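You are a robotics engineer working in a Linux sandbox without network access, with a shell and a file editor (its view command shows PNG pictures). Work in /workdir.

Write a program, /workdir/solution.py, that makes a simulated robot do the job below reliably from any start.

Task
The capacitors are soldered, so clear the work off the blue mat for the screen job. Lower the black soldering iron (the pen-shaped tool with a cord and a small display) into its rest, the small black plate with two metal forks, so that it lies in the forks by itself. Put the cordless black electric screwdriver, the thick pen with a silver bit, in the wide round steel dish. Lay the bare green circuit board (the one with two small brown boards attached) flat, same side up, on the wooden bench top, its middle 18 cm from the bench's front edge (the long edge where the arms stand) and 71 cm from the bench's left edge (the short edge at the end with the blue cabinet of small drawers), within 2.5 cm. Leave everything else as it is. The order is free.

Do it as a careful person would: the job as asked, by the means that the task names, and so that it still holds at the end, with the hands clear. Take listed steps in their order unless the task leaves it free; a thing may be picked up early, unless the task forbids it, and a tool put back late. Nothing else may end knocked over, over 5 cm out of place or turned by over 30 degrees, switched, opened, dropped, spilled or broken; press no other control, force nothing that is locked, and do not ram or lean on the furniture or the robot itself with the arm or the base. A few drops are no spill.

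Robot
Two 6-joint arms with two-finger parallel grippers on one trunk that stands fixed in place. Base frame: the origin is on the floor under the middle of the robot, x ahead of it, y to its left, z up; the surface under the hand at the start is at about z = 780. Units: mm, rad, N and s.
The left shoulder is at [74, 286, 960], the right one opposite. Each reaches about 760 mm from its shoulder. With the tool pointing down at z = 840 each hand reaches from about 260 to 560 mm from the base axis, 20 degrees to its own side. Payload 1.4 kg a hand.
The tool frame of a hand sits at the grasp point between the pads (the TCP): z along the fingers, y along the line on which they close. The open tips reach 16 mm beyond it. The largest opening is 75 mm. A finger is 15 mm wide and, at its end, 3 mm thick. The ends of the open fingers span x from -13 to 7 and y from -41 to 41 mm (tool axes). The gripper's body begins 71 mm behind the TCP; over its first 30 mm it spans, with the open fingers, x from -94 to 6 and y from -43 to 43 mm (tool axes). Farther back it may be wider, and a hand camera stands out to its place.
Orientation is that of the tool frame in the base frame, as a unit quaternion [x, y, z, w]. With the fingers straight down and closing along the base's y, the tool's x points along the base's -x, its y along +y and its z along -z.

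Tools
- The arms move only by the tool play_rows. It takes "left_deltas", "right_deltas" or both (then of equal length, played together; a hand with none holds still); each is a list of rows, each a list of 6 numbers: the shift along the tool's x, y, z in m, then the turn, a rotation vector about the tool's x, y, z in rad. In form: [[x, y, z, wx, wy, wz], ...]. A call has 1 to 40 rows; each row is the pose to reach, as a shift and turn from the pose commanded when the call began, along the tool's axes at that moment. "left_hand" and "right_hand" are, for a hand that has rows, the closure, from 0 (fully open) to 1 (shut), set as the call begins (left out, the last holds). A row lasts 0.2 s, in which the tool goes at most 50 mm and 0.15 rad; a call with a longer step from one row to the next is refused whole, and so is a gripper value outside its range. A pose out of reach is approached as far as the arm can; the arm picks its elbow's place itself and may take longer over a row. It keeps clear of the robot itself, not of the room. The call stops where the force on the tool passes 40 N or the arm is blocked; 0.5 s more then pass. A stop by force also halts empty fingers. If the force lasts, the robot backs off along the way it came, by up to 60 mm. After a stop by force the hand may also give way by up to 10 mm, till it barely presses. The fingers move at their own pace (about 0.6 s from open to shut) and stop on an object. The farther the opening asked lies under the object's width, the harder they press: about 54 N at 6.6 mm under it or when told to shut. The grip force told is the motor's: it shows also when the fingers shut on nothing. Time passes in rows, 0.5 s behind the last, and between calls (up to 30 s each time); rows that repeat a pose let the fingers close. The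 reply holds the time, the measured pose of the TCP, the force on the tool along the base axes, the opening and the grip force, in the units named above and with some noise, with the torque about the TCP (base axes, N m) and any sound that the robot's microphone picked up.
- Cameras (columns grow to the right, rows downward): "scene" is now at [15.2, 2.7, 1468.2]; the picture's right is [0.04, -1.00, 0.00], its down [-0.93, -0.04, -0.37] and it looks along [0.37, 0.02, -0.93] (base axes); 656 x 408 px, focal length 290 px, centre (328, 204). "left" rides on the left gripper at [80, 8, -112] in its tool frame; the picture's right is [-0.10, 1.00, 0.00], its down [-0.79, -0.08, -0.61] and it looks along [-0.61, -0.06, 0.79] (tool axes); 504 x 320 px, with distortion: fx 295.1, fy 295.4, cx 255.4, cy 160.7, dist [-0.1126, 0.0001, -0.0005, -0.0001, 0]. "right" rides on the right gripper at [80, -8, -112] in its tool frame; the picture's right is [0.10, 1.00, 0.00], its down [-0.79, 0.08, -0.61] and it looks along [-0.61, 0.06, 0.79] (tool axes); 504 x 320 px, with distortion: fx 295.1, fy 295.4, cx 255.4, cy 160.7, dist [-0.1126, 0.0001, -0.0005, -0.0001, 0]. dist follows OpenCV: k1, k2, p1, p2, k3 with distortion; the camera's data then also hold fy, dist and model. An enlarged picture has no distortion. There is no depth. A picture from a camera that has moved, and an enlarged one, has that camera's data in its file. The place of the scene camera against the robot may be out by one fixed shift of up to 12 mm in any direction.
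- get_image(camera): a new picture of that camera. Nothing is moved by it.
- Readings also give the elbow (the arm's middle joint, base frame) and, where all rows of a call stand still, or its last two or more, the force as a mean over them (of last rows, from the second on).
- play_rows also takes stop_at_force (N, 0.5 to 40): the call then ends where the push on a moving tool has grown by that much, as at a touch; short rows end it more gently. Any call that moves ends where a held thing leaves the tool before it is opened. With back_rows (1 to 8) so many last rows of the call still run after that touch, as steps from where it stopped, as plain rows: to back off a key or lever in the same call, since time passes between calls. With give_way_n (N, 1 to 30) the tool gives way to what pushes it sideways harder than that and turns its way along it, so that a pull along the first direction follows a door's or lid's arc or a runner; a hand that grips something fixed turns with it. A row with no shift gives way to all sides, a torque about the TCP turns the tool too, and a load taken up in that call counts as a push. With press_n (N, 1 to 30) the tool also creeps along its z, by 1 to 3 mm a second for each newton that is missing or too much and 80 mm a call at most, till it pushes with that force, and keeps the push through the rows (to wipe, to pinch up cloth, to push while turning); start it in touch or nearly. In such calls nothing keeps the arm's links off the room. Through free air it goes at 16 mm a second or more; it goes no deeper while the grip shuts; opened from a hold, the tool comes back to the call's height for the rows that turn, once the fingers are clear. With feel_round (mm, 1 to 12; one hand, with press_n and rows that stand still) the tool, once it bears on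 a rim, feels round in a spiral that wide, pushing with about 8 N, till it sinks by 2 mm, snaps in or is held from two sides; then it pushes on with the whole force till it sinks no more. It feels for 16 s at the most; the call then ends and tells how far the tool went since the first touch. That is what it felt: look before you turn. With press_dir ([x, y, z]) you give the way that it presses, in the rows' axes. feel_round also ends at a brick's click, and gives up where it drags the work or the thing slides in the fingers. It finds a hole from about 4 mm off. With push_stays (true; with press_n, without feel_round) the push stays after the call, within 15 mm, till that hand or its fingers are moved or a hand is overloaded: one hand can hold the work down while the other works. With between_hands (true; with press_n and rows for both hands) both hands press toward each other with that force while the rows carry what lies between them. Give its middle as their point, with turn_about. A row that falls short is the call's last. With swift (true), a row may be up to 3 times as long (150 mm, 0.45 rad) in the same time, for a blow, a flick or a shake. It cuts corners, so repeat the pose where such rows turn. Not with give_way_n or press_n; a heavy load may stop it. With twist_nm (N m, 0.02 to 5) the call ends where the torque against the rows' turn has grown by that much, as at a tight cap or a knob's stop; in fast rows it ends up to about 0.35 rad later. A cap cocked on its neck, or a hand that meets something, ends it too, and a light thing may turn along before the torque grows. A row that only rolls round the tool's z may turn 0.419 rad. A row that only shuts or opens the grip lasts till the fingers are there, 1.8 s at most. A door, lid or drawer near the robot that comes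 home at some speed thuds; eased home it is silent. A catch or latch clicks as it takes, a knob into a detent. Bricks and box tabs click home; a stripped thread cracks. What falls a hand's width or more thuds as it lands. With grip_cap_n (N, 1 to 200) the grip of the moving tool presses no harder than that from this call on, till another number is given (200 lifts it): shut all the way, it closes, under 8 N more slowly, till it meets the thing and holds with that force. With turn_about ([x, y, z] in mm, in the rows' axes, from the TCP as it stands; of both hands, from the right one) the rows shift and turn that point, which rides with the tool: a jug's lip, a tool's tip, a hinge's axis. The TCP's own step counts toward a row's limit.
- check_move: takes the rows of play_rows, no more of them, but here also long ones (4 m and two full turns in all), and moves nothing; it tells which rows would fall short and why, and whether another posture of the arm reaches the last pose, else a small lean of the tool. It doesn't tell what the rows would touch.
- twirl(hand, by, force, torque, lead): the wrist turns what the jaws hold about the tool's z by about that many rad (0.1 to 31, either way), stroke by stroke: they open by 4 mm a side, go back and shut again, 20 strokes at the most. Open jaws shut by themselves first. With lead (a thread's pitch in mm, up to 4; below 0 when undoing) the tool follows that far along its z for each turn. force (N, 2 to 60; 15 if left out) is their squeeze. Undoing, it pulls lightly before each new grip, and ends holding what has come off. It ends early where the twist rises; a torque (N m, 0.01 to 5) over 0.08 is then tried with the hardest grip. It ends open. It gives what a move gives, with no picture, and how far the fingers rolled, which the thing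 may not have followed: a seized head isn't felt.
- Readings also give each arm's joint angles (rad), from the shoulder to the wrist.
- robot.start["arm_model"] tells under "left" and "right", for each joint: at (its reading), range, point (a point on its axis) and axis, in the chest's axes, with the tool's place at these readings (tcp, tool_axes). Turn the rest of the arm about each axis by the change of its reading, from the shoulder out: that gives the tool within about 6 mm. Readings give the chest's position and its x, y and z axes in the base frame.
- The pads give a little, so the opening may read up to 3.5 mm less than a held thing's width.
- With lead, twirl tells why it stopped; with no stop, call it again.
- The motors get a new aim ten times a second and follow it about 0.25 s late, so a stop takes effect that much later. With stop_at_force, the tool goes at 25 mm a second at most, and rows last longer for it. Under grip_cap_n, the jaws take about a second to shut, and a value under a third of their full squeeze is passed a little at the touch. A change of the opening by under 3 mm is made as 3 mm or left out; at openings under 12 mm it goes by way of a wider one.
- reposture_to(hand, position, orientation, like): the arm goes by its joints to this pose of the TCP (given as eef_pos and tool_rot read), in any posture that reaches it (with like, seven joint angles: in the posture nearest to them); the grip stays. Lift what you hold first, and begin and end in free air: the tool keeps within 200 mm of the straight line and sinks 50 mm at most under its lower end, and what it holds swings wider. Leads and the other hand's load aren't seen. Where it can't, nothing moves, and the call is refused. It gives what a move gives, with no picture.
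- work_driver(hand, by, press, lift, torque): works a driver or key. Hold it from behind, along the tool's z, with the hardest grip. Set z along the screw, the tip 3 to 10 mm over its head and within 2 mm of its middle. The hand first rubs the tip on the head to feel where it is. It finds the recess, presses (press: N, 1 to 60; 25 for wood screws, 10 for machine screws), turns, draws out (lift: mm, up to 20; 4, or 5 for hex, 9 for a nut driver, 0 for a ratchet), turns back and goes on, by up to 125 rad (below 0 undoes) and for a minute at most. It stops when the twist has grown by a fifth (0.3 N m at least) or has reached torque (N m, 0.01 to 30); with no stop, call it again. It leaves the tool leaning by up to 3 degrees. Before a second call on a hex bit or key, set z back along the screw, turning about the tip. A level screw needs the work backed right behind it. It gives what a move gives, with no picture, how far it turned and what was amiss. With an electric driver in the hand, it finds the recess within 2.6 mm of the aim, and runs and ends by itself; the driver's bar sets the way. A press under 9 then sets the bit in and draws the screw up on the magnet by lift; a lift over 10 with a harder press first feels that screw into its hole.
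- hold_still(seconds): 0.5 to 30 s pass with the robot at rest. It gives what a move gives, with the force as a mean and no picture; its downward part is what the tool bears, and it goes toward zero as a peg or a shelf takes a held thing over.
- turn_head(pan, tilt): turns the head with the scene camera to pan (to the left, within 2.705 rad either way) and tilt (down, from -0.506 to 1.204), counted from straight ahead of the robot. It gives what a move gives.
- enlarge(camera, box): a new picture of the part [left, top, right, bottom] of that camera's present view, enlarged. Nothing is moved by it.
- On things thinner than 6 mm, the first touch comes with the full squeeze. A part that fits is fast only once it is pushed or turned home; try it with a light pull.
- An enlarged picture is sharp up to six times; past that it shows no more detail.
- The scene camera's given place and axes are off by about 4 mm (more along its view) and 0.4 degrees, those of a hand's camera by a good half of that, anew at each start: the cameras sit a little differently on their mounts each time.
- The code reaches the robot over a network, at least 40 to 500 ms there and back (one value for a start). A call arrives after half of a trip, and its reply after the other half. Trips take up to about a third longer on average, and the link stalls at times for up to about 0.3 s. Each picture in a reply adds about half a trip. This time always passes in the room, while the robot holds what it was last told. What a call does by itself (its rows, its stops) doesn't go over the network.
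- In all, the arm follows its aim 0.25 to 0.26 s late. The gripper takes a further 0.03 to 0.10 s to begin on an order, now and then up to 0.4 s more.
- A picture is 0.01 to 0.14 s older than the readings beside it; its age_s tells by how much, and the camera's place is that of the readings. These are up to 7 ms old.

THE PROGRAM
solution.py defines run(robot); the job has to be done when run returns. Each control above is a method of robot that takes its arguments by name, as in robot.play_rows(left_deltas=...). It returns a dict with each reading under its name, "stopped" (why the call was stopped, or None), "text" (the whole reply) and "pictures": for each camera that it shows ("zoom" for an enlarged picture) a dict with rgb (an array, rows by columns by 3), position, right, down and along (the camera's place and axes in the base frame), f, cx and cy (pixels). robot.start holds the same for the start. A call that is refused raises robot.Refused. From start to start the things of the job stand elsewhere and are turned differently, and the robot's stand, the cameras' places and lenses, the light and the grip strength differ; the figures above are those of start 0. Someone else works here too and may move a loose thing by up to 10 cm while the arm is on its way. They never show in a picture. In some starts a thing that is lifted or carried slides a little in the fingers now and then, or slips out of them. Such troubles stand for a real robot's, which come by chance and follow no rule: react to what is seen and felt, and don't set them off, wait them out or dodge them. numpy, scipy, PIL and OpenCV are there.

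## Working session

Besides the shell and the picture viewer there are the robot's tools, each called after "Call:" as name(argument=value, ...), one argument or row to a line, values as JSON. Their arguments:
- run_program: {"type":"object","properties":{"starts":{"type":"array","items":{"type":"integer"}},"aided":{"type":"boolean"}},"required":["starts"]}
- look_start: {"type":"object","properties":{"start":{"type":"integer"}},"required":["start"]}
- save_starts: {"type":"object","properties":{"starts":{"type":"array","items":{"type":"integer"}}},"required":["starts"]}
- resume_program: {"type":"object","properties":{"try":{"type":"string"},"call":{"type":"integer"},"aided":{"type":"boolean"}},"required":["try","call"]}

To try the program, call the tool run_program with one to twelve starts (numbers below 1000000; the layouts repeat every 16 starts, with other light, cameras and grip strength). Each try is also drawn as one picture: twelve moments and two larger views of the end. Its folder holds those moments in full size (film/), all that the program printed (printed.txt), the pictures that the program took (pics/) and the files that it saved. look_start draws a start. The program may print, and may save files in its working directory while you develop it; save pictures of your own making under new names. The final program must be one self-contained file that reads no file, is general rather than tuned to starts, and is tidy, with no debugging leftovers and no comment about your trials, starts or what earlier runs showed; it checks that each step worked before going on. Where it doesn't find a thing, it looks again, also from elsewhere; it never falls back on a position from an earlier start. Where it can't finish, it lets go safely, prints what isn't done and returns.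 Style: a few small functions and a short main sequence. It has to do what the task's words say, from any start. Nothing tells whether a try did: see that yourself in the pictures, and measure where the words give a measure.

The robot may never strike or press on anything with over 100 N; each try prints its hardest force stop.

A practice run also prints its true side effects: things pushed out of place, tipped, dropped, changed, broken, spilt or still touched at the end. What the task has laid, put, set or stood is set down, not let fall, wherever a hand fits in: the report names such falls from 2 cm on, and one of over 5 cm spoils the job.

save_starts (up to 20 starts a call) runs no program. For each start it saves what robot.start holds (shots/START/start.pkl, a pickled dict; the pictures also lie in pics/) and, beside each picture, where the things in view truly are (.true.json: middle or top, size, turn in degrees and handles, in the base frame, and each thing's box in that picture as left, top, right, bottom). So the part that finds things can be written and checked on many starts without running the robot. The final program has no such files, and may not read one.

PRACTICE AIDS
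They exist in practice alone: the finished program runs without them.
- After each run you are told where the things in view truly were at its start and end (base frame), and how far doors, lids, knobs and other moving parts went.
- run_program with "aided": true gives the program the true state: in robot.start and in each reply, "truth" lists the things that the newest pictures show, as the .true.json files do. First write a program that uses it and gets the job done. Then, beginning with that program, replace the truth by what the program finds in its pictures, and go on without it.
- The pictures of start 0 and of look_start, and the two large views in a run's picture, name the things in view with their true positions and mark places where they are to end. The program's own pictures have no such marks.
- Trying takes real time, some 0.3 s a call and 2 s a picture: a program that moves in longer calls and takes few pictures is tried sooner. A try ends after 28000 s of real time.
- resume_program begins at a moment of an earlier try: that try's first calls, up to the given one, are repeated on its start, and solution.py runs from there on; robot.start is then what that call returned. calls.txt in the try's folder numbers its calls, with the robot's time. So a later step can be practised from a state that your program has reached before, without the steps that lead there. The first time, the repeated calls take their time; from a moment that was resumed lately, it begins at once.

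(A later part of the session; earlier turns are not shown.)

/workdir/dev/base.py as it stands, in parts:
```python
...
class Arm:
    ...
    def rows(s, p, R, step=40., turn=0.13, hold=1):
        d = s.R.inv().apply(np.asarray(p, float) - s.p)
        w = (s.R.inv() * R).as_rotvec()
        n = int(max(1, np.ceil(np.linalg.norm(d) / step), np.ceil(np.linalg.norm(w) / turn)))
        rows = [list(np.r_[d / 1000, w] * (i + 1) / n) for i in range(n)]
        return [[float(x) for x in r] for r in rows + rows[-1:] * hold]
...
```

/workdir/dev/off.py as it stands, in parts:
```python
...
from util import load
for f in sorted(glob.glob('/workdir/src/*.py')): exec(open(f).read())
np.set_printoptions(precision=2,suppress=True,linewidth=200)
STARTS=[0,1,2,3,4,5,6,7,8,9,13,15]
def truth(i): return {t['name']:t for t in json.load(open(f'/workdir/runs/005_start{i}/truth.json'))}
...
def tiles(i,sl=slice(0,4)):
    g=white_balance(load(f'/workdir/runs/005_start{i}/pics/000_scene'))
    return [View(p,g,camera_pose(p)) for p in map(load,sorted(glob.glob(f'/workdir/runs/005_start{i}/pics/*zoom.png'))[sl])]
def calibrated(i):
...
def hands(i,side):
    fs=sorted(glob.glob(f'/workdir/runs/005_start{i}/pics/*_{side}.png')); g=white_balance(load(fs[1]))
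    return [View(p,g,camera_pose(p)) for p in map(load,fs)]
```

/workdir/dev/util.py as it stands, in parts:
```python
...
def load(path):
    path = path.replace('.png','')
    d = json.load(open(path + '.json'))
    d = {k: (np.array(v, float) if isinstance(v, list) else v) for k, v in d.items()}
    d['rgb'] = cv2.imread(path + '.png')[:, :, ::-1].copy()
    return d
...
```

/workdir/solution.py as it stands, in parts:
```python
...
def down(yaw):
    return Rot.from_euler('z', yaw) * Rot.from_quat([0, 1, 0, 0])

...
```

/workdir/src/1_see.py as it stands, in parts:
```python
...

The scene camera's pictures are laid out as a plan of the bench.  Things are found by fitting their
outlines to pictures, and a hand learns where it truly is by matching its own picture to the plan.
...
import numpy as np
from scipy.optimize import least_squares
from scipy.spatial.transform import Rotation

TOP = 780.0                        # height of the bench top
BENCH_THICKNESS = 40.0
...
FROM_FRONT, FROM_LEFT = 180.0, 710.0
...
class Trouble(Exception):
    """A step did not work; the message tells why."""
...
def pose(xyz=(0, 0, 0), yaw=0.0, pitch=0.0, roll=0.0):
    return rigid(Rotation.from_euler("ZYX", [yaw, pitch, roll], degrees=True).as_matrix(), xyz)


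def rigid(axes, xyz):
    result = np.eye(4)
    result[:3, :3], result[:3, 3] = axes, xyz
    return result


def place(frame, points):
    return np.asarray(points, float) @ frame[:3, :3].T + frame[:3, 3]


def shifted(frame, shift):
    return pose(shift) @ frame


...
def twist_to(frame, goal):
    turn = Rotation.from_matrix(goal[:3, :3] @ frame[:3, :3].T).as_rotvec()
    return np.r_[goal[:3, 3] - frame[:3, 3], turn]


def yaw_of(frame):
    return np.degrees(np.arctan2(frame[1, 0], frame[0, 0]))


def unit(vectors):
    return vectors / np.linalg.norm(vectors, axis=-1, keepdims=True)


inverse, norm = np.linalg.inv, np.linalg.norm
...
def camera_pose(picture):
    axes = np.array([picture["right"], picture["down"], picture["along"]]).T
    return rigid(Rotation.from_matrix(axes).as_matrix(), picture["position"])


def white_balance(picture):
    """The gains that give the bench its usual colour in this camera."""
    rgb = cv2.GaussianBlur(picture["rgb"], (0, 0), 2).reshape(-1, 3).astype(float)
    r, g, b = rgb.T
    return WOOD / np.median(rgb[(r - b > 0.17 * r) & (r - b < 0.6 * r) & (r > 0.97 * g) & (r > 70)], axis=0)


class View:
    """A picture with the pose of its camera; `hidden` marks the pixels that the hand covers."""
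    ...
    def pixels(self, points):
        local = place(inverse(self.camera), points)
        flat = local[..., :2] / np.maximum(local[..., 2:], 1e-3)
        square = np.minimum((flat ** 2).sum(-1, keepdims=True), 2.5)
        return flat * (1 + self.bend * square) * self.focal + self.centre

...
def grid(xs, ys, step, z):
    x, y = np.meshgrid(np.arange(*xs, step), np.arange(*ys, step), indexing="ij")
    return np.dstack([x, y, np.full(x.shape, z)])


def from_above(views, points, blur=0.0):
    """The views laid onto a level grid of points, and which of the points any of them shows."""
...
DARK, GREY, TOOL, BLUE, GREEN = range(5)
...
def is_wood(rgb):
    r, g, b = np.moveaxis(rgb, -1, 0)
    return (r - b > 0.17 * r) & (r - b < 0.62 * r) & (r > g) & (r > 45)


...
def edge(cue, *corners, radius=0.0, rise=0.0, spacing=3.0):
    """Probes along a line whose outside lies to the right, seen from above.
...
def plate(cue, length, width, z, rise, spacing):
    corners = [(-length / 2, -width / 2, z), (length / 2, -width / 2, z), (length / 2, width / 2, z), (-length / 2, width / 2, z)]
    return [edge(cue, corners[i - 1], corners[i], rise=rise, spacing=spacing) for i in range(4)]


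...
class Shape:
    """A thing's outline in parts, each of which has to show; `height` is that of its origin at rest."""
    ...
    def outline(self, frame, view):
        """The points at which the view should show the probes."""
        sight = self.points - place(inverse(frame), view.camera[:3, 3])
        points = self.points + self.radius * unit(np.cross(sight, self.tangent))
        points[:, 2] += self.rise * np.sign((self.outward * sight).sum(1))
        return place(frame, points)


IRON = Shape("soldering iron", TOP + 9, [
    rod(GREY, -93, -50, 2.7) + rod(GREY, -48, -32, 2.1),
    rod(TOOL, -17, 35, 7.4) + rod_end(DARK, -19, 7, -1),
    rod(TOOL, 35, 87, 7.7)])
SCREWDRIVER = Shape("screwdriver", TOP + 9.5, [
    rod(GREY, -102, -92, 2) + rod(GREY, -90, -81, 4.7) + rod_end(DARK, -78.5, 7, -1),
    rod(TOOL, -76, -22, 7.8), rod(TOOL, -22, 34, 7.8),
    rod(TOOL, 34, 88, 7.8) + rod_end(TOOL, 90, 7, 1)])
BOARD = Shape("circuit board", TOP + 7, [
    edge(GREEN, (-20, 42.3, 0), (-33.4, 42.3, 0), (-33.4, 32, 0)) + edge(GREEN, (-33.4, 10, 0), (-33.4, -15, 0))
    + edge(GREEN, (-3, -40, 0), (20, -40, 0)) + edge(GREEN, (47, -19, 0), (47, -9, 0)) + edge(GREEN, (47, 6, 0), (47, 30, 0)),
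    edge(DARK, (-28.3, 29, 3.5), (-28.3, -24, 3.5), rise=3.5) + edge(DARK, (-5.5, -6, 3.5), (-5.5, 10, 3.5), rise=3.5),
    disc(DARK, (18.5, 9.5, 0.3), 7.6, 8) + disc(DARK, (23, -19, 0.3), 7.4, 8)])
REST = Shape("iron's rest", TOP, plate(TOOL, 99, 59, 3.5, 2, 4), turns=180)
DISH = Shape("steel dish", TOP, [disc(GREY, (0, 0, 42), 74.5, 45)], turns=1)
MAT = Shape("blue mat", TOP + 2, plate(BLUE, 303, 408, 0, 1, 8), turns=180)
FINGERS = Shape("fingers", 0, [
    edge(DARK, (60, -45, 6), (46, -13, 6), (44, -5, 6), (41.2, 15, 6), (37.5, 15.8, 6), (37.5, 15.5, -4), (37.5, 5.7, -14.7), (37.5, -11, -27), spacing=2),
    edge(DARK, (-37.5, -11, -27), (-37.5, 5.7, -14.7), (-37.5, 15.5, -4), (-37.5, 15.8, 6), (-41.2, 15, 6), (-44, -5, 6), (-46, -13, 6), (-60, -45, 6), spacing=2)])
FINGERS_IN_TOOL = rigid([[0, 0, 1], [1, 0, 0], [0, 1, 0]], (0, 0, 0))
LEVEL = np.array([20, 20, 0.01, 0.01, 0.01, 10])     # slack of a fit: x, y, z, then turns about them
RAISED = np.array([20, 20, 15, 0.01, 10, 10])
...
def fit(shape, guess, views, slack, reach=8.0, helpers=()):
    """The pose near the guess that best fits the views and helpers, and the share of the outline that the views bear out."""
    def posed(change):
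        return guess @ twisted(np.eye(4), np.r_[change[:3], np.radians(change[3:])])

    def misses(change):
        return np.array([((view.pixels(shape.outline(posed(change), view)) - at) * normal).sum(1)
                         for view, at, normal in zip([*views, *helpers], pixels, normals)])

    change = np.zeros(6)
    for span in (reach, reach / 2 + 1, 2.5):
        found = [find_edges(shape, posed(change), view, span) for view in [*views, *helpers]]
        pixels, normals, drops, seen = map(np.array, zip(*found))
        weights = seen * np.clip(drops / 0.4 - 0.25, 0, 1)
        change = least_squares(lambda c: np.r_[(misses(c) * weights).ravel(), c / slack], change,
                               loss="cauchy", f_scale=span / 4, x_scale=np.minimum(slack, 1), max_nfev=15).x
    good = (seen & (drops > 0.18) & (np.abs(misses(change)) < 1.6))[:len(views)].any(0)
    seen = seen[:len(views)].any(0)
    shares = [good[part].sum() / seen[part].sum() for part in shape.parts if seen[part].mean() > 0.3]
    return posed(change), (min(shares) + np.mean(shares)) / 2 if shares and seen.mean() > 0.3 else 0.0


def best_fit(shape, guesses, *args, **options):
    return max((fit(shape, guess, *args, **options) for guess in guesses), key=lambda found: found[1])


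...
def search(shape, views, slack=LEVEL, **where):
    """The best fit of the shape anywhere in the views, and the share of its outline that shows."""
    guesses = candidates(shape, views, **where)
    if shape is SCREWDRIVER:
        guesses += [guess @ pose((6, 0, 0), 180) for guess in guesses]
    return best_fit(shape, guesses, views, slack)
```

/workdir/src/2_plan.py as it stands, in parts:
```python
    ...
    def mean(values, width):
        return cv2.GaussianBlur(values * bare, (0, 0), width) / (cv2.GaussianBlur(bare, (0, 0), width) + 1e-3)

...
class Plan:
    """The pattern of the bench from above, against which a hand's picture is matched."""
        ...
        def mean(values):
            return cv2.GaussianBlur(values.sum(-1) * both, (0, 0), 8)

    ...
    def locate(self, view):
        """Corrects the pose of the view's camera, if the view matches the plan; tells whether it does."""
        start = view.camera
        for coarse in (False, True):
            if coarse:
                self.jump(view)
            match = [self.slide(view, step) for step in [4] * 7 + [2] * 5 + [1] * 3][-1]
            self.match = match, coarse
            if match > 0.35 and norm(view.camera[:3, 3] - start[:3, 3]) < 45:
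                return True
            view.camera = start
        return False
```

```bash
cd /workdir && python3 - <<'EOF'
s=open('src/1_see.py').read()
a=s.index("        weights = seen * np.clip(drops"); b=s.index("    good = (seen & (drops")
s=s[:a]+'''        for _ in range(4):
            miss = misses(change).ravel()
            effect = np.array([(misses(change + nudge).ravel() - miss) / 0.01 for nudge in 0.01 * np.eye(6)])
            weighted = effect * (seen * np.clip(drops / 0.4 - 0.25, 0, 1)).ravel() / (1 + (4 * miss / span) ** 2)
            change -= np.linalg.solve(weighted @ effect.T + np.diag(slack ** -2.0), weighted @ miss + change / slack ** 2)
'''+s[b:]
s=s.replace("from scipy.optimize import least_squares\n","")
open('src/1_see.py','w').write(s)
EOF
cat > dev/t7.py <<'EOF'
exec(open('/workdir/dev/off.py').read())
for dims in ((303,408),(303,405.5),(305,405.5),(305,405)):
  MAT=Shape("blue mat", TOP + 2, plate(BLUE, *dims, 0, 1, 8), turns=180); rows=[]
  for i in STARTS:
    T=truth(i); o=np.array(T['green circuit board']['centre'])-[560,37,789]
    V=tiles(i,slice(0,7)); m,s=fit(MAT,pose([622+o[0],4+o[1],782]),V[:4],np.array([20,20,20,2,2,5]),20)
    C=pose([622+o[0],4+o[1],MAT.height])@inverse(m)
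    for v in V: v.camera=C@v.camera
    r=[s,m[2,3]-782,*np.degrees(m[2,:2]),yaw_of(m)]
    for S,n in((DISH,'steel parts dish'),(REST,'soldering iron rest'),(BOARD,'green circuit board')):
        f,s=fit(S,pose([*T[n]['centre'][:2],S.height],T[n]['yaw']),V[:4],LEVEL); r+=[*(f[:2,3]-T[n]['centre'][:2])]
    rows.append(r)
  print(dims,np.mean(rows,0),'\n      ',np.std(rows,0))
EOF
python3 dev/t7.py; grep -h -A8 -i '"name": "[a-z ]*mat"' shots/0/pics/*scene.true.json | head -5; python3 -c "
import json,glob
for f in glob.glob('/workdir/shots/*/pics/*.true.json'):
    d=json.load(open(f)); d=d if isinstance(d,list) else d.get('things',d)
    for t in d:
        if 'mat' in t['name'] and 'narrow' not in t['name']: print(f,t)
" | head -3
```

```text
(303, 408) [ 0.85 -1.34  0.77 -0.3  -0.04  0.71 -2.23  0.99 -2.96 -0.53 -0.15] 
       [0.01 5.39 0.22 0.3  0.2  0.64 0.41 0.23 0.31 0.08 0.08]
(303, 405.5) [ 0.85  2.7   0.38 -0.25 -0.01  1.06 -1.47  1.21 -1.31 -0.7  -0.28] 
       [0.   5.39 0.22 0.28 0.2  0.36 0.24 0.23 0.19 0.08 0.06]
(305, 405.5) [ 0.85  2.49 -0.03 -0.2   0.02 -0.5  -1.11 -0.01 -0.9  -1.34 -0.22] 
       [0.   5.39 0.22 0.28 0.21 0.34 0.3  0.24 0.1  0.09 0.07]
(305, 405) [ 0.85  3.32 -0.11 -0.2   0.02 -0.41 -0.98  0.05 -0.59 -1.38 -0.25] 
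       [0.   5.37 0.22 0.28 0.21 0.31 0.34 0.24 0.1  0.08 0.06]
{"time_s": 0.0, "things": [{"name": "soldering iron", "centre": [519.0, -100.0, 797.0], "size": [213.0, 15.0, 12.0], "yaw": -89.0, "tilt": 10, "foot_top_z": [776.0, 817.0], "box": [357, 121, 408, 129]}, {"name": "soldering iron cradle", "top": [410.0, -220.0, 806.0], "size": [90.0, 18.0], "yaw": -90.0}, {"name": "electric screwdriver", "centre": [552.0, -124.0, 790.0], "size": [180.0, 16.0, 16.0], "yaw": -135.0, "tilt": 0, "foot_top_z": [782.0, 798.0], "box": [359, 98, 408, 140]}, {"name": "steel parts dish", "centre": [344.0, -48.0, 801.0], "size": [150.0, 146.0, 42.0], "yaw": 120.0, "tilt": 0, "foot_top_z": [780.0, 822.0], "box": [327, 151, 387, 206]}, {"name": "green circuit board", "centre": [560.0, 37.0, 789.0], "size": [92.0, 93.0, 14.0], "yaw": -55.0, "tilt": 0, "foot_top_z": [782.0, 796.0]}, {"name": "workbench front strip", "top": [305.0, 0.0, 780.0], "size": [1200.0, 240.0], "yaw": -90.0}, {"name": "soldering iron rest", "centre": [410.0, -220.0, 802.0], "size": [100.0, 60.0, 44.0], "yaw": -90.0, "tilt": 0, "foot_top_z": [780.0, 824.0], "box": [400, 150, 440, 175]}, {"name": "brown power board", "centre": [491.0, 65.0, 792.0], "moves": "turns", "axis": [0.0, 0.0, 1.0], "pivot": [509.0, 45.0, 787.0], "now": -0.0, "shut_open": [-12.0, 35.0]}, {"name": "four-wire ribbon", "centre": [508.0, 71.0, 788.0], "moves": "turns", "axis": [0.0, 0.0, 1.0], "pivot": [514.0, 48.0, 787.0], "now": 0.0, "shut_open": [-35.0, 5.0]}, {"name": "brown headphone board", "centre": [520.0, 102.0, 786.0], "moves": "turns", "axis": [0.0, 0.0, 1.0], "pivot": [513.0, 93.0, 787.0], "now": 0.0, "shut_open": [-30.0, 30.0]}, {"name": "wire nippers", "centre": [582.0, -155.0, 786.0], "size": [41.0, 121.0, 8.0], "yaw": -90.0, "tilt":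 2, "foot_top_z": [781.0, 792.0], "box": [385, 94, 401, 128]}, {"name": "nippers handle", "centre": [598.0, -191.0, 788.0], "moves": "turns", "axis": [0.01, -0.04, -1.0], "pivot": [625.0, -143.0, 786.0], "now": -0.0, "shut_open": [0.0, 21.0], "box": [383, 95, 405, 109]}, {"name": "tester key", "centre": [495.0, 266.0, 807.0], "handles": [[495.0, 266.0, 809.0]], "moves": "slides", "axis": [0.0, 0.0, -1.0], "now": -0.0, "shut_open": [0.0, 2.0]}, {"name": "volume wheel", "centre": [591.0, 58.0, 790.0], "handles": [[591.0, 58.0, 790.0]], "moves": "turns", "axis": [0.0, 0.0, 1.0], "pivot": [591.0, 58.0, 790.0], "now": -0.0, "shut_open": [0.0, 240.0]}, {"name": "narrow sorting mat", "centre": [610.0, -276.0, 782.0], "size": [150.0, 280.0, 4.0], "yaw": -90.0, "tilt": 0, "foot_top_z": [780.0, 784.0], "box": [405, 69, 459, 147]}, {"name": "tester spring contact", "centre": [476.0, 315.0, 790.0], "moves": "slides", "axis": [0.0, 1.0, 0.0], "now": -0.0, "shut_open": [0.0, 2.0]}]}
/workdir/shots/8/pics/000_scene.true.json {'name': 'large silicone mat', 'centre': [622.0, 104.0, 783.0], 'size': [408.0, 305.0, 7.0], 'yaw': -90.0, 'tilt': 0, 'foot_top_z': [780.0, 786.0], 'box': [198, 152, 316, 235]}
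/workdir/shots/8/pics/000_right.true.json {'name': 'large silicone mat', 'centre': [622.0, 104.0, 783.0], 'size': [408.0, 305.0, 7.0], 'yaw': -90.0, 'tilt': 0, 'foot_top_z': [780.0, 786.0], 'box': [226, 170, 474, 286]}
/workdir/shots/8/pics/000_left.true.json {'name': 'large silicone mat', 'centre': [622.0, 104.0, 783.0], 'size': [408.0, 305.0, 7.0], 'yaw': -90.0, 'tilt': 0, 'foot_top_z': [780.0, 786.0], 'box': [180, 168, 394, 286]}
```

```bash
cd /workdir && sed -i 's/plate(BLUE, 303, 408, 0, 1, 8)/plate(BLUE, 304.5, 405, 0, 1, 8)/' src/1_see.py && python3 - <<'EOF'
s=open('/workdir/src/2_plan.py').read()
s=s.replace("            self.match = match, coarse\n","            LOG('   match', match, coarse)\n")
s+='''

def wood_edge(views, frame, length, reach):
    """The line, as two points, at which the wood ends along the frame's y axis."""
    plan, known = from_above(views, place(frame, grid((0, length), (0, reach), 2.0, 0.0)), 0.8)
    wood = cv2.morphologyEx((is_wood(plan) & known).astype(np.uint8), cv2.MORPH_OPEN, np.ones((3, 3)))
    xs, ys = np.arange(0, length, 2.0), reach - 1 - 2.0 * wood[:, ::-1].argmax(1)
    inside = wood.any(1) & known[np.arange(len(xs)), (ys // 2 + 3).astype(int).clip(0, known.shape[1] - 1)] & (ys < reach - 8)
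    xs, ys = xs[inside], ys[inside]
    on_line = max((np.abs(ys - y - slope * (xs - x)) < 3 for x, y in zip(xs, ys) for slope in np.arange(-0.2, 0.2, 0.01)),
                  key=np.sum, default=np.zeros(0))
    LOG('   edge', on_line.sum(), len(xs))
    if on_line.sum() < 50:
        raise Trouble("an edge of the bench is not in view")
    line = np.polyfit(xs[on_line], ys[on_line], 1)
    return place(frame, [(x, np.polyval(line, x), 0) for x in xs[on_line][[0, -1]]])[:, :2]


class Bench:
    """What the scene camera has seen: its views, the plan, the dish, the rest and the board's place."""

    def __init__(self, robot):
        self.robot, self.gains = robot, white_balance(robot.start["pictures"]["scene"])
        self.mount = np.eye(4)
        self.views = self.plan = self.dish = self.rest = self.spot = None

    def zoom(self, pan, *targets):
        """Turns the head and gives an enlarged view round each target."""
        self.robot.turn_head(pan=pan, tilt=1.0)
        whole = self.robot.get_image(camera="scene")["pictures"]["scene"]
        size = np.array(whole["rgb"].shape[1::-1])
        corners = np.clip(View(whole, 1, camera_pose(whole)).pixels(targets) - size / 6, 0, size * 2 / 3)
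        pictures = [self.robot.enlarge(camera="scene", box=[int(v) for v in (*corner, *(corner + size / 3))])["pictures"]["zoom"]
                    for corner in corners]
        return [View(picture, self.gains, camera_pose(picture) @ self.mount) for picture in pictures]

    def level(self):
        """Corrects the camera's height and tilt by the mat, which lies flat and is of known size."""
        mat, share = search(MAT, self.views, np.array([20, 20, 20, 2, 2, 5]), count=1)
        LOG('mat', mat[:3, 3], np.degrees(mat[2, :2]), share)
        if share > 0.6:
            given = self.views[0].camera
            true = pose((0, 0, MAT.height), yaw_of(mat)) @ inverse(mat) @ given
            true[:2, 3] = given[:2, 3]
            self.mount = inverse(given) @ true
            for view in self.views:
                view.camera = view.camera @ self.mount

    def survey(self):
        first = self.views is None
        self.views = self.zoom(0.0, *[(x, y, TOP) for x in (280, 600) for y in (210, -210)])
        if first:
            self.level()
        self.plan = Plan(self.views)
        self.dish, self.rest = self.find(DISH), self.find(REST)

    def find(self, shape):
        frame, share = search(shape, self.views)
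        LOG('find', shape.name, frame[:3, 3], yaw_of(frame), share)
        return frame if share > 0.6 else None

    def measure_spot(self):
        """Finds the board's place from the front and left edges; from here the front edge ends at its foot."""
        front = wood_edge(self.views, pose((450, -400, TOP - BENCH_THICKNESS), 90), 800, 400)
        left = wood_edge(self.zoom(0.95, (480, 900, TOP)), pose((200, 650, TOP)), 560, 450)
        leftward = unit(front[1] - front[0])
        axes = np.array([leftward[::-1] * [1, -1], leftward])
        self.spot = np.array([axes[0] @ front[0] + FROM_FRONT, axes[1] @ left.mean(0) - FROM_LEFT]) @ axes
        LOG('spot', self.spot, front.ravel(), left.ravel())
'''
open('/workdir/src/2_plan.py','w').write(s)
EOF
cat > src/3_arm.py <<'EOF'


# ---------------------------------------------------------------- arms

JOINTS = [0, 1, 3, 4, 5, 6]
FRICTION = np.array([0.003, 0.005, 0.005, 0.003, 0.003, 0.003])    # rad by which each joint trails its aim
STRAIGHTEST_ELBOW = 0.53
FULL_OPENING = 75.0
GRIP_FORCE = 35.0
FINGERTIP = (6, 0, 16)             # the lowest corner of the fingers, in the tool frame


def pointing(yaw=0.0, pitch=0.0, roll=0.0):
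    """A hand that points down, leans by pitch toward the direction yaw and by roll to the side of it."""
    return pose(yaw=yaw) @ pose(roll=roll) @ pose(pitch=180 - pitch)


class Arm:
    """An arm that learns from its camera by how much its joint readings are off."""

    def __init__(self, robot, side):
        self.robot, self.side, self.sign = robot, side, 1 if side == "left" else -1
        start, model = robot.start, robot.start["arm_model"][side]
        self.chest = rigid(np.array(start["chest axes"]).T, start["chest position"])
        self.at, self.range, self.pivots, self.axes = (np.array(model[key])[JOINTS] for key in ("at", "range", "point", "axis"))
        self.range[2, 0] = STRAIGHTEST_ELBOW
        self.tool = rigid(np.array(model["tool_axes"]).T, model["tcp"])
        self.offsets = np.zeros(9)                       # of the six joints, then of the plan against the base
        self.doubt = np.diag([0.035] * 6 + [10] * 3) ** 2
        self.lead = np.zeros(6)                          # how far each joint's aim is ahead of it
        self.note(start)
        picture = start["pictures"][side]
        self.gains = white_balance(picture)
        self.mount = inverse(self.pose) @ camera_pose(picture)
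        self.home = pose((150, 500 * self.sign, 1000)) @ pointing()

    def forward(self, joints):
        """The tool's pose at these joint angles, and its twist per radian of each joint."""
        frame, axes, pivots = self.chest, [], []
        turns = Rotation.from_rotvec(self.axes * (joints - self.at)[:, None]).as_matrix()
        for axis, pivot, turn in zip(self.axes, self.pivots, turns):
            axes.append(frame[:3, :3] @ axis)
            pivots.append(place(frame, pivot))
            frame = frame @ rigid(turn, pivot - turn @ pivot)
        frame = frame @ self.tool
        return frame, np.c_[np.cross(axes, frame[:3, 3] - pivots), axes].T

    def backward(self, goal, joints):
        """The joint angles near the given ones that bring the tool to the goal, or None."""
        scale = np.array([1, 1, 1, 300, 300, 300])
        for _ in range(25):
            frame, effect = self.forward(joints)
            miss, effect = twist_to(frame, goal) * scale, effect * scale[:, None]
            if np.abs(miss).max() < 0.05:
                return joints
            change = np.linalg.solve(effect.T @ effect + 10 * np.eye(6), effect.T @ miss)
            joints = joints + change * min(1, 0.5 / np.abs(change).max())
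        return None

    def joints_for(self, goal):
        """The joint readings at which the hand truly is at the goal, or None."""
        joints = self.backward(shifted(goal, -self.offsets[6:]), np.array([0, 0.6, 1.2, 1.2, 1.57, 0]))
        return None if joints is None else joints - self.offsets[:6]

    def reaches(self, goal, margin=0.0):
        joints = self.joints_for(goal)
        spare = margin * np.array([1, 1, 2, 1, 1, 1])
        return joints is not None and (joints > self.range[:, 0] + spare).all() and (joints < self.range[:, 1] - spare).all()

    @property
    def pose(self):
        return shifted(self.forward(self.joints + self.offsets[:6])[0], self.offsets[6:])

    def note(self, reply):
        """Takes over the readings of a reply."""
        read = rigid(Rotation.from_quat(reply[f"{self.side}_tool_rot"]).as_matrix(), reply[f"{self.side}_eef_pos"])
        joints = np.array(reply[f"{self.side}_joint angles"])[JOINTS]
        exact = self.backward(read, joints)
        self.joints, self.gap = joints if exact is None else exact, reply[f"{self.side}_finger_gap"]

    def play(self, rows, **options):
        reply = self.robot.play_rows(**{f"{self.side}_deltas": np.array(rows, float).tolist()}, **options)
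        self.note(reply)
        return reply["stopped"]

    def step(self, goal):
        """One straight move, with each joint's aim set past the goal by its friction."""
        target = self.joints_for(goal)
        if target is None:
            raise Trouble("it is out of reach")
        way, before = target - self.joints, self.joints
        moving = np.abs(way) > 0.0012
        ahead = np.sign(way) * np.maximum(FRICTION, np.sign(way) * self.lead)
        aim = target + np.where(moving, ahead, self.lead.clip(-FRICTION, FRICTION))
        now = self.forward(before + self.lead)[0]
        shift, turn = twist_to(now, self.forward(aim)[0]).reshape(2, 3) @ now[:3, :3]
        count = int(max(norm(shift) / 30, norm(turn) / 0.1)) + 1
        stopped = self.play(np.outer(np.minimum(np.arange(1, count + 2) / count, 1), np.r_[shift / 1000, turn]))
        lead = aim - self.joints
        follows = moving & (np.abs(self.joints - before) > 0.5 * np.abs(way))
        self.lead = np.where(follows, lead.clip(-FRICTION, FRICTION), lead)
        LOG('    step', goal[:3, 3], 'miss', twist_to(goal, self.pose) * [1, 1, 1, 57, 57, 57], 'gap', self.gap, stopped or '')
        if stopped:
            self.lead = np.zeros(6)
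            raise Trouble(f"the move was stopped ({stopped})")

    def move(self, goal, within=np.inf):
        """Goes to the goal, and corrects till it is within so many mm of it."""
        for _ in range(5):
            self.step(goal)
            if norm(twist_to(self.pose, goal) * [1, 1, 1, 100, 100, 100]) < within:
                break

    def creep(self, goal):
        """Goes to the goal in short steps, till it is there or touches something; gives the way left."""
        direction = unit(goal[:3, 3] - self.pose[:3, 3])
        left, pressed = norm(goal[:3, 3] - self.pose[:3, 3]), 0.0
        for _ in range(25):
            stride = min(left, 5.0)
            self.step(shifted(goal, (stride - left) * direction))
            gained = left - (goal[:3, 3] - self.pose[:3, 3]) @ direction
            left, pressed = left - gained, pressed + max(stride - gained, 2) if gained < 0.4 * stride else 0.0
            if left < 0.8 or pressed > 9:
                break
        return left

    def grip(self, gap):
        """Opens the fingers to the gap; at 0 they hold what is between them."""
        closure = float(np.clip(1 - gap / FULL_OPENING, 0, 1))
        self.play(np.zeros((8 if gap == 0 else 3, 6)), grip_cap_n=GRIP_FORCE, **{f"{self.side}_hand": closure})
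        LOG('  grip', gap, '->', self.gap)

    def park(self):
        if norm(self.pose[:3, 3] - self.home[:3, 3]) > 40:
            self.move(self.home)

    def look(self):
        """A new view from the hand's camera."""
        reply = self.robot.get_image(camera=self.side)
        self.note(reply)
        return self.view(reply["pictures"][self.side])

    def view(self, picture):
        """The picture as a view from where the hand is, with the gripper marked as hidden."""
        view = View(picture, self.gains, self.pose @ self.mount)
        tip = [(7.5, -1, 17.5), (7.5, 5.5, 17), (7.5, 10, -13), (-5, -1, 17), (-15, -1, 7), (-40, -1, -28), (-40, -1, -70)]
        base = [(7.5, 10, -13), (7.5, 29, -55), (7.5, 29, -75), (-40, -1, -70), (-40, -1, -28)]
        for side, piece in itertools.product((1, -1), (tip, base)):
            corners = view.pixels(place(self.pose, (np.array(piece) + [0, self.gap / 2, 0]) * [1, side, 1]))
            cv2.fillConvexPoly(view.hidden, cv2.convexHull(corners.round().astype(np.int32)), 1)
        view.hidden[int(view.pixels(place(self.pose, (7, 0, -57)))[1]):] = 1
        return view

    def find_fingers(self):
        """Corrects the camera's place on the hand by where it sees the open fingers."""
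        view = self.look()
        view.hidden[:], view.camera = 0, self.mount
        fingers, share = fit(FINGERS, FINGERS_IN_TOOL, [view], np.array([4, 4, 4, 0.01, 0.01, 0.01]), 6)
        LOG('fingers', self.side, fingers[:3, 3], share)
        if share > 0.7:
            self.mount = shifted(self.mount, -fingers[:3, 3])

    def locate(self, plan, view, joints):
        """Corrects the offsets by a view that was taken at these joint readings, if it matches the plan."""
        frame, effect = self.forward(joints + self.offsets[:6])
        frame, effect = shifted(frame, self.offsets[6:]), np.c_[effect, np.eye(6, 3)]
        view.camera = frame @ self.mount
        if plan.locate(view):
            miss = twist_to(frame, view.camera @ inverse(self.mount))
            LOG('  locate', self.side, miss * [1, 1, 1, 57, 57, 57])
            self.doubt += np.diag([0.004] * 6 + [1] * 3) ** 2
            gain = self.doubt @ effect.T @ inverse(effect @ self.doubt @ effect.T + np.diag([0.5] * 3 + [0.003] * 3) ** 2)
            self.offsets += gain @ miss
            self.doubt -= gain @ effect @ self.doubt
            view.camera = shifted(self.forward(joints + self.offsets[:6])[0], self.offsets[6:]) @ self.mount
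        return view

    def look_at(self, plan):
        """A new view from the hand's camera, with the hand's pose corrected by it."""
        view = self.look()
        return self.locate(plan, view, self.joints)
EOF
cat > src/4_job.py <<'EOF'


# ---------------------------------------------------------------- where the things go

FORK_FLOOR, FORK_TOP = TOP + 26, TOP + 44
DISH_RADIUS, DISH_RIM = 75.0, TOP + 42
BOARD_CORNERS = [(-34, -42), (47, -42), (47, 44), (-34, 44), (-104, -48), (-80, 8)]


def known(thing, name):
    if thing is None:
        raise Trouble(f"the {name} was not found")
    return thing


def from_dish(bench, points):
    """How far outside the dish's rim the nearest of the points lies, seen from above."""
    if bench.dish is None:
        return np.inf
    return norm(np.atleast_2d(points)[:, :2] - bench.dish[:2, 3], axis=1).min() - DISH_RADIUS


def board_rim(frame):
    hull = cv2.convexHull(np.float32(BOARD_CORNERS))[:, 0]
    return place(frame, np.array(edge(0, *np.c_[[*hull, hull[0]], np.zeros(len(hull) + 1)], spacing=8))[:, :3])


def board_goals(bench, frame):
    """Poses at the board's place that keep it off other things, the least turned first."""
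    if bench.spot is None:
        bench.measure_spot()
    plan, _ = from_above(bench.views, place(pose((*bench.spot, TOP)), grid((-150, 150), (-150, 150), 1.0, 0.0)), 1.0)
    wood = cv2.morphologyEx(is_wood(plan).astype(np.uint8), cv2.MORPH_CLOSE, np.ones((7, 7)))
    room = cv2.distanceTransform(wood, cv2.DIST_L2, 3)
    goals = []
    for turn, shift in itertools.product(range(-180, 180, 15), [(0, 0), (8, 0), (-8, 0), (0, 8), (0, -8)]):
        goal = pose((*(bench.spot + shift), TOP + 5), yaw_of(frame) + turn)
        cells = (board_rim(goal)[:, :2] - bench.spot + 150).astype(int)
        clearance = min(room[cells[:, 0], cells[:, 1]].min(), from_dish(bench, board_rim(goal)), 15)
        if clearance > 2:
            goals.append((abs(turn) / 30 + norm(shift) / 2 - clearance, goal))
    return [goal for _, goal in sorted(goals, key=lambda entry: entry[0])]


def iron_goals(bench, frame):
    """Poses with the handle on both forks, the cord staying on its side and the tip clear of the dish."""
    rest = max((known(bench.rest, REST.name) @ pose(yaw=turn) for turn in (0, 180)), key=lambda turned: turned[:3, 0] @ frame[:3, 0])
    goals = []
    for back, aside in itertools.product((0, 3, 6, 9), (0, 1.5, -1.5)):
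        goal = rest @ pose((back - 26, aside, FORK_FLOOR + 6 - TOP))
        goals.append((0.3 * back + 0.3 * abs(aside) - min(from_dish(bench, place(goal, (-107, 0, 0))), 10), goal))
    return [goal for _, goal in sorted(goals, key=lambda entry: entry[0])][:1]


def leaning_in(dish, yaw):
    """The screwdriver, which is longer than the dish is wide, with its bit at the bottom and its body on the rim."""
    return pose(dish[:3, 3], yaw) @ pose((-56, 0, 3.5), pitch=-19.7) @ pose((109, 0, 0))


def screwdriver_goals(bench, frame):
    """Poses in the dish whose overhanging end is clear of the rest and the iron, the least turned first."""
    goals = [leaning_in(known(bench.dish, DISH.name), yaw_of(frame) + turn) for turn in sorted(range(-180, 180, 15), key=abs)]
    return [goal for goal in goals if bench.rest is None or norm(place(goal, (90, 0, 0))[:2] - bench.rest[:2, 3]) > 70]


# ---------------------------------------------------------------- whether they are there

def board_is_placed(bench):
    frame = bench.find(BOARD)
    return frame is not None and bench.spot is not None and norm(frame[:2, 3] - bench.spot) < 14


def iron_is_placed(bench):
    if bench.rest is None:
        return False
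    guesses = [bench.rest @ pose(yaw=turn) @ pose((x, 0, FORK_FLOOR + 6 - TOP)) for turn in (0, 180) for x in (-38, -26, -14)]
    frame, share = best_fit(IRON, guesses, bench.views, LEVEL)
    forks = place(inverse(frame) @ bench.rest, [(-36, 0, 0), (36, 0, 0)])
    LOG('iron placed?', forks.ravel(), share)
    return share > 0.6 and np.abs(forks[:, 1]).max() < 7 and -35 < forks[:, 0].min() < 12


def screwdriver_is_placed(bench):
    if bench.dish is None:
        return False
    guesses = [leaning_in(bench.dish, yaw) for yaw in range(0, 360, 10)]
    frame, share = best_fit(SCREWDRIVER, guesses, bench.views, RAISED / 3, 10)
    LOG('screwdriver placed?', frame[:3, 3], yaw_of(frame), np.degrees(np.arcsin(frame[2, 0])), share)
    return share > 0.5 and from_dish(bench, frame[:3, 3]) < -10


# ---------------------------------------------------------------- picking and placing

class Job:
    """One thing to move.  The fingertips go to `spot` in its frame, close across `width` and open to `opening`."""

    def __init__(self, shape, spot, width, opening, goals, is_placed):
        self.shape, self.spot, self.width, self.opening = shape, spot, width, opening
        self.goals, self.is_placed = goals, is_placed
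        self.round = shape is not BOARD

    def hold(self, turn, pitch, roll):
        """The hand's pose in the thing's frame."""
        return pose(self.spot) @ pointing(turn + (0 if self.round else 90), pitch, roll) @ inverse(pose(FINGERTIP))


JOBS = [Job(BOARD, (-17.4, -1, 1), 22, 37, board_goals, board_is_placed),
        Job(IRON, (19, 0, -8.5), 15, 28, iron_goals, iron_is_placed),
        Job(SCREWDRIVER, (23, 0, -6.5), 16, 32, screwdriver_goals, screwdriver_is_placed)]


def backed(hand, by):
    """The hand drawn back so that its camera has in view what the fingers would grip."""
    return hand @ pose((0.25 * max(by - 25, 0), 0, -by))


def can_work(arm, bench, hand, margin=0.05):
    """Whether the arm reaches the pose and the air above it, with its camera clear of the things on the bench."""
    camera = (hand @ arm.mount)[:3, 3]
    near_rest = bench.rest is not None and norm(camera[:2] - bench.rest[:2, 3]) < 100
    if camera[2] < (FORK_TOP + 32 if near_rest or from_dish(bench, camera) < 35 else TOP + 52):
        return False
    return all(arm.reaches(stop, margin) for stop in (shifted(hand, (0, 0, 50)), hand, backed(hand, 70)))


def choose_grip(arms, bench, job, frame):
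    """The arm and the most upright grip with which the thing can be both taken and put down."""
    goals = job.goals(bench, frame)
    if not goals:
        raise Trouble("its place is not free")
    rolls = (0, 8, -8, 16, -16, 24, -24) if job.round else (0,)
    grips = sorted(itertools.product((0, 180), range(5, 50, 5), rolls), key=lambda grip: abs(grip[1] - 10) + 1.5 * abs(grip[2]))
    for (turn, pitch, roll), arm in itertools.product(grips, arms):
        if can_work(arm, bench, frame @ job.hold(turn, pitch, roll)):
            for goal in goals:
                if can_work(arm, bench, goal @ job.hold(turn, pitch, 0)):
                    LOG('choose', arm.side, turn, pitch, roll, goal[:3, 3], yaw_of(goal))
                    return arm, (turn, pitch, roll), goal
    raise Trouble("no hand reaches it")


def raised_guesses(frame, camera):
    """Poses that look like the given one from the camera, with either end lifted."""
    ends = place(frame, [(-80, 0, 0), (80, 0, 0)])
    rays = (camera[:3, 3] - ends) / (camera[2, 3] - ends[:, 2:])
    for lifts in itertools.product((0, 18, 36), repeat=2):
        front, rear = ends + rays * np.array(lifts)[:, None]
        x, y, z = unit(rear - front)
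        yield pose((front + rear) / 2, np.degrees(np.arctan2(y, x)), -np.degrees(np.arcsin(z)))


def sight(arm, bench, job, frame, grip):
    """Brings the hand over the thing and gives its pose as both cameras see it."""
    arm.move(backed(frame @ job.hold(*grip), 85))
    arm.grip(job.opening)
    view = arm.look_at(bench.plan)
    guesses = raised_guesses(frame, bench.views[0].camera) if job.round else [frame]
    frame, share = best_fit(job.shape, guesses, [view], RAISED if job.round else LEVEL, helpers=bench.views)
    LOG('sight', frame[:3, 3], yaw_of(frame), np.degrees(np.arcsin(frame[2, 0])), share); SHOW(view, job.shape, frame)
    if share < 0.55:
        raise Trouble("it is not where it was seen")
    return frame


def take(arm, bench, job, frame, grip):
    """Closes the fingers on the thing, after a last look from just above it; gives the thing's pose."""
    arm.move(backed(frame @ job.hold(*grip), 45))
    arm.move(backed(frame @ job.hold(*grip), 25), within=3)
    view = arm.look_at(bench.plan)
    frame, share = fit(job.shape, frame, [view], LEVEL, 6)
    LOG('near', frame[:3, 3], yaw_of(frame), share); SHOW(view, job.shape, frame)
    if share < 0.5:
        raise Trouble("it is not where it was seen")
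    arm.move(backed(frame @ job.hold(*grip), 20), within=1.5)
    if arm.creep(frame @ job.hold(*grip)) > 4:
        raise Trouble("the fingers met something on their way down")
    SHOW(arm.look(), job.shape, frame)
    arm.step(arm.pose)
    arm.grip(0)
    check_hold(arm, job)
    return frame


def check_hold(arm, job):
    if not job.width - 5 < arm.gap < job.width + 4:
        raise Trouble("it is not between the fingers")


def in_hand(arm, job, view, held):
    """The thing's pose in the tool frame, as the view shows it."""
    check_hold(arm, job)
    frame, share = fit(job.shape, arm.pose @ held, [view], np.array([1, 1, 1, 0.01 if job.round else 1, 1, 1]), 8)
    LOG('in hand', twist_to(np.eye(4), inverse(arm.pose @ held) @ frame) * [1, 1, 1, 57, 57, 57], share); SHOW(view, job.shape, frame)
    return inverse(arm.pose) @ frame if share > 0.5 else held


def carry(arm, bench, job, frame, held, goal):
    """Lifts the thing, brings it level over its goal and gives its pose in the tool frame there."""
    arm.move(shifted(arm.pose, (0, 0, 22)))
    held = in_hand(arm, job, arm.look(), held)
    height = FORK_TOP + 20
    for stop in (frame, goal):
        arm.move(pose((*stop[:2, 3], height), yaw_of(stop)) @ inverse(held), within=6)
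        check_hold(arm, job)
    return in_hand(arm, job, arm.look_at(bench.plan), held)


def put_down(arm, job, held, goal):
    """Lowers the thing till it rests, lets go and draws the hand back."""
    hand = goal @ inverse(held)
    arm.move(shifted(hand, (0, 0, 22)), within=2)
    left = arm.creep(shifted(hand, (0, 0, -8)))
    LOG('put down: left', left)
    SHOW(arm.look(), job.shape, arm.pose @ held)
    arm.step(arm.pose)
    arm.grip(job.opening)
    arm.move(backed(arm.pose, 25))
    arm.move(shifted(arm.pose, (0, 0, 50)))
    SHOW(arm.look(), job.shape, goal)


def transfer(arms, bench, job):
    frame = known(bench.find(job.shape), job.shape.name)
    arm, grip, goal = choose_grip(arms, bench, job, frame)
    frame = sight(arm, bench, job, frame, grip)
    frame = take(arm, bench, job, frame, grip)
    held = carry(arm, bench, job, frame, inverse(job.hold(*grip[:2], 0)), goal)
    put_down(arm, job, held, goal)


def prepare(robot):
    """Moves the arms out of the scene camera's view, surveys the bench and calibrates both hands."""
    arms, bench = [Arm(robot, "right"), Arm(robot, "left")], Bench(robot)
    first = [(arm.view(robot.start["pictures"][arm.side]), arm.joints) for arm in arms]
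    for arm in arms:
        arm.park()
        arm.find_fingers()
    bench.survey()
    for arm, (view, joints) in zip(arms, first):
        arm.locate(bench.plan, view, joints)
    return arms, bench


def run(robot):
    arms, bench = prepare(robot)
    for job in JOBS:
        try:
            transfer(arms, bench, job)
        except Trouble as why:
            LOG('TROUBLE', why)
            for arm in arms:
                arm.grip(job.opening)
                arm.move(backed(arm.pose, 50))
        for arm in arms:
            arm.park()
        bench.survey()
        LOG('PLACED', job.shape.name, job.is_placed(bench))
EOF
cat > dev/hook.py <<'EOF'


# ======== dev hooks
import time as _time, traceback as _tb
np.set_printoptions(precision=1, suppress=True, linewidth=220)
_log = None
_shown = [0]
_calls = [0]


def LOG(*a):
    if _log is None:
        return
    _log.write('%3d ' % _calls[0] + ' '.join('%.2f' % x if isinstance(x, (float, np.floating)) else str(x) for x in a) + '\n')
    _log.flush()


def SHOW(view, *items):
    if _log is None:
        return
    k = 1.5
    im = cv2.resize(view.rgb.clip(0, 255).astype(np.uint8)[:, :, ::-1], None, fx=k, fy=k, interpolation=cv2.INTER_CUBIC)
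    hid = cv2.resize(view.hidden, None, fx=k, fy=k, interpolation=cv2.INTER_NEAREST)
    cv2.drawContours(im, cv2.findContours(hid, cv2.RETR_LIST, cv2.CHAIN_APPROX_SIMPLE)[0], -1, (255, 0, 255), 1)
    for shape, frame in zip(items[::2], items[1::2]):
        for p in (view.pixels(shape.outline(frame, view)) + 0.5) * k - 0.5:
            if abs(p).max() < 1e4:
                cv2.circle(im, (int(round(p[0])), int(round(p[1]))), 1, (0, 0, 255), -1)
    cv2.imwrite('show_%02d_c%03d.jpg' % (_shown[0], _calls[0]), im)
    np.savez('view_%02d_c%03d.npz' % (_shown[0], _calls[0]), rgb=view.rgb.clip(0, 255).astype(np.uint8), hidden=np.packbits(view.hidden), camera=view.camera, focal=view.focal,
             centre=view.centre, bend=view.bend, frames=np.array(items[1::2]), names=np.array([s.name for s in items[::2]]))
    _shown[0] += 1


class _Spy:
    def __init__(s, robot):
        s._r, s.start, s.Refused = robot, robot.start, robot.Refused
        s._raw = open('raw.txt', 'w')

    def __getattr__(s, name):
        def call(**kw):
            r = getattr(s._r, name)(**kw)
            _calls[0] += 1
            if name == 'play_rows':
                side = 'left' if 'left_deltas' in kw else 'right'
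                s._raw.write(repr((_calls[0], side, kw[side + '_deltas'][-1], r[side + '_eef_pos'], r[side + '_tool_rot'], r[side + '_joint angles'],
                                   r[side + '_wrist_force'], r[side + '_finger_gap'], r[side + '_grip_force'], r['stopped'], r['time_s'])) + '\n')
                s._raw.flush()
                if r['stopped'] or 'sound' in r['text'] or 'short' in r['text']:
                    LOG('!! TEXT', ' | '.join(l for l in r['text'].split('\n') if not l.startswith(('left_', 'right_', 'chest', 'head', 'time'))))
            return r
        return call


_run = run


def run(robot):
    global _log
    _log = open('log.txt', 'w')
    t = _time.time()
    try:
        _run(_Spy(robot))
    except Exception:
        LOG(_tb.format_exc())
        raise
    LOG('real time', _time.time() - t, 'cpu', _time.process_time())
EOF
cat > dev/build.sh <<'EOF'
#!/bin/bash
# dev build: sources + hooks -> solution.py
cd /workdir && cat src/*.py dev/hook.py > solution.py && python3 -c "import solution" && rm -rf __pycache__
EOF
chmod +x dev/build.sh && dev/build.sh && sed -i 's/^for f in sorted/LOG=SHOW=lambda *a:None\nfor f in sorted/' dev/off.py && cat > dev/t8.py <<'EOF'
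exec(open('/workdir/dev/off.py').read())
LOG=print
class R: pass
r=R(); r.start=pickle.load(open('/workdir/shots/0/start.pkl','rb'))
arms=[Arm(r,'right'),Arm(r,'left')]
print([a.joints_for(a.home) for a in arms],[a.reaches(a.home,0.03) for a in arms])
for i in (0,1,5,6):
    V,T,o=calibrated(i); b=Bench(r); b.views=V[:4]; b.spot=np.array([355,140])+o[:2]
    b.dish=pose([*T['steel parts dish']['centre'][:2],TOP]); b.rest=pose([410+o[0],-220+o[1],TOP],-90)
    for job,f in zip(JOBS,(pose([560+o[0],37+o[1],787],-55),pose([525+o[0],-101+o[1],789],-84),pose([552+o[0],-124+o[1],790],-135))):
        t=time.time()
        try: choose_grip(arms,b,job,f)
        except Trouble as e: print(e)
        print('   ',i,job.shape.name,'%.1fs'%(time.time()-t))
EOF
python3 dev/t8.py
```

```text
[array([-0.98, -0.12,  1.86,  1.4 ,  1.57, -0.98]), array([-0.98, -0.12,  1.85,  1.4 ,  1.57, -0.98])] [np.True_, np.True_]
no hand reaches it
    0 circuit board 0.3s
choose right 180 10 0 [ 411.5 -203.   812. ] -89.99999999999999
    0 soldering iron 0.0s
choose right 180 10 0 [311.03 -80.97 820.24] -135.0
    0 screwdriver 0.0s
choose left 0 20 0 [355. 190. 785.] -55.0
    1 circuit board 0.2s
choose right 180 20 0 [ 410. -144.  812.] -89.99999999999999
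    1 soldering iron 0.1s
choose right 180 15 0 [232.03 -15.97 820.24] -135.0
    1 screwdriver 0.0s
choose left 0 15 0 [355. 240. 785.] -55.0
    5 circuit board 0.2s
choose right 180 15 -8 [410. -94. 812.] -89.99999999999999
    5 soldering iron 0.2s
choose right 180 20 0 [281.03  32.03 820.24] -135.0
    5 screwdriver 0.1s
no hand reaches it
    6 circuit board 0.3s
choose right 0 5 8 [ 460. -194.  812.] -89.99999999999999
    6 soldering iron 0.1s
choose right 180 25 0 [272.03 -89.97 820.24] -135.0
    6 screwdriver 0.1s
```

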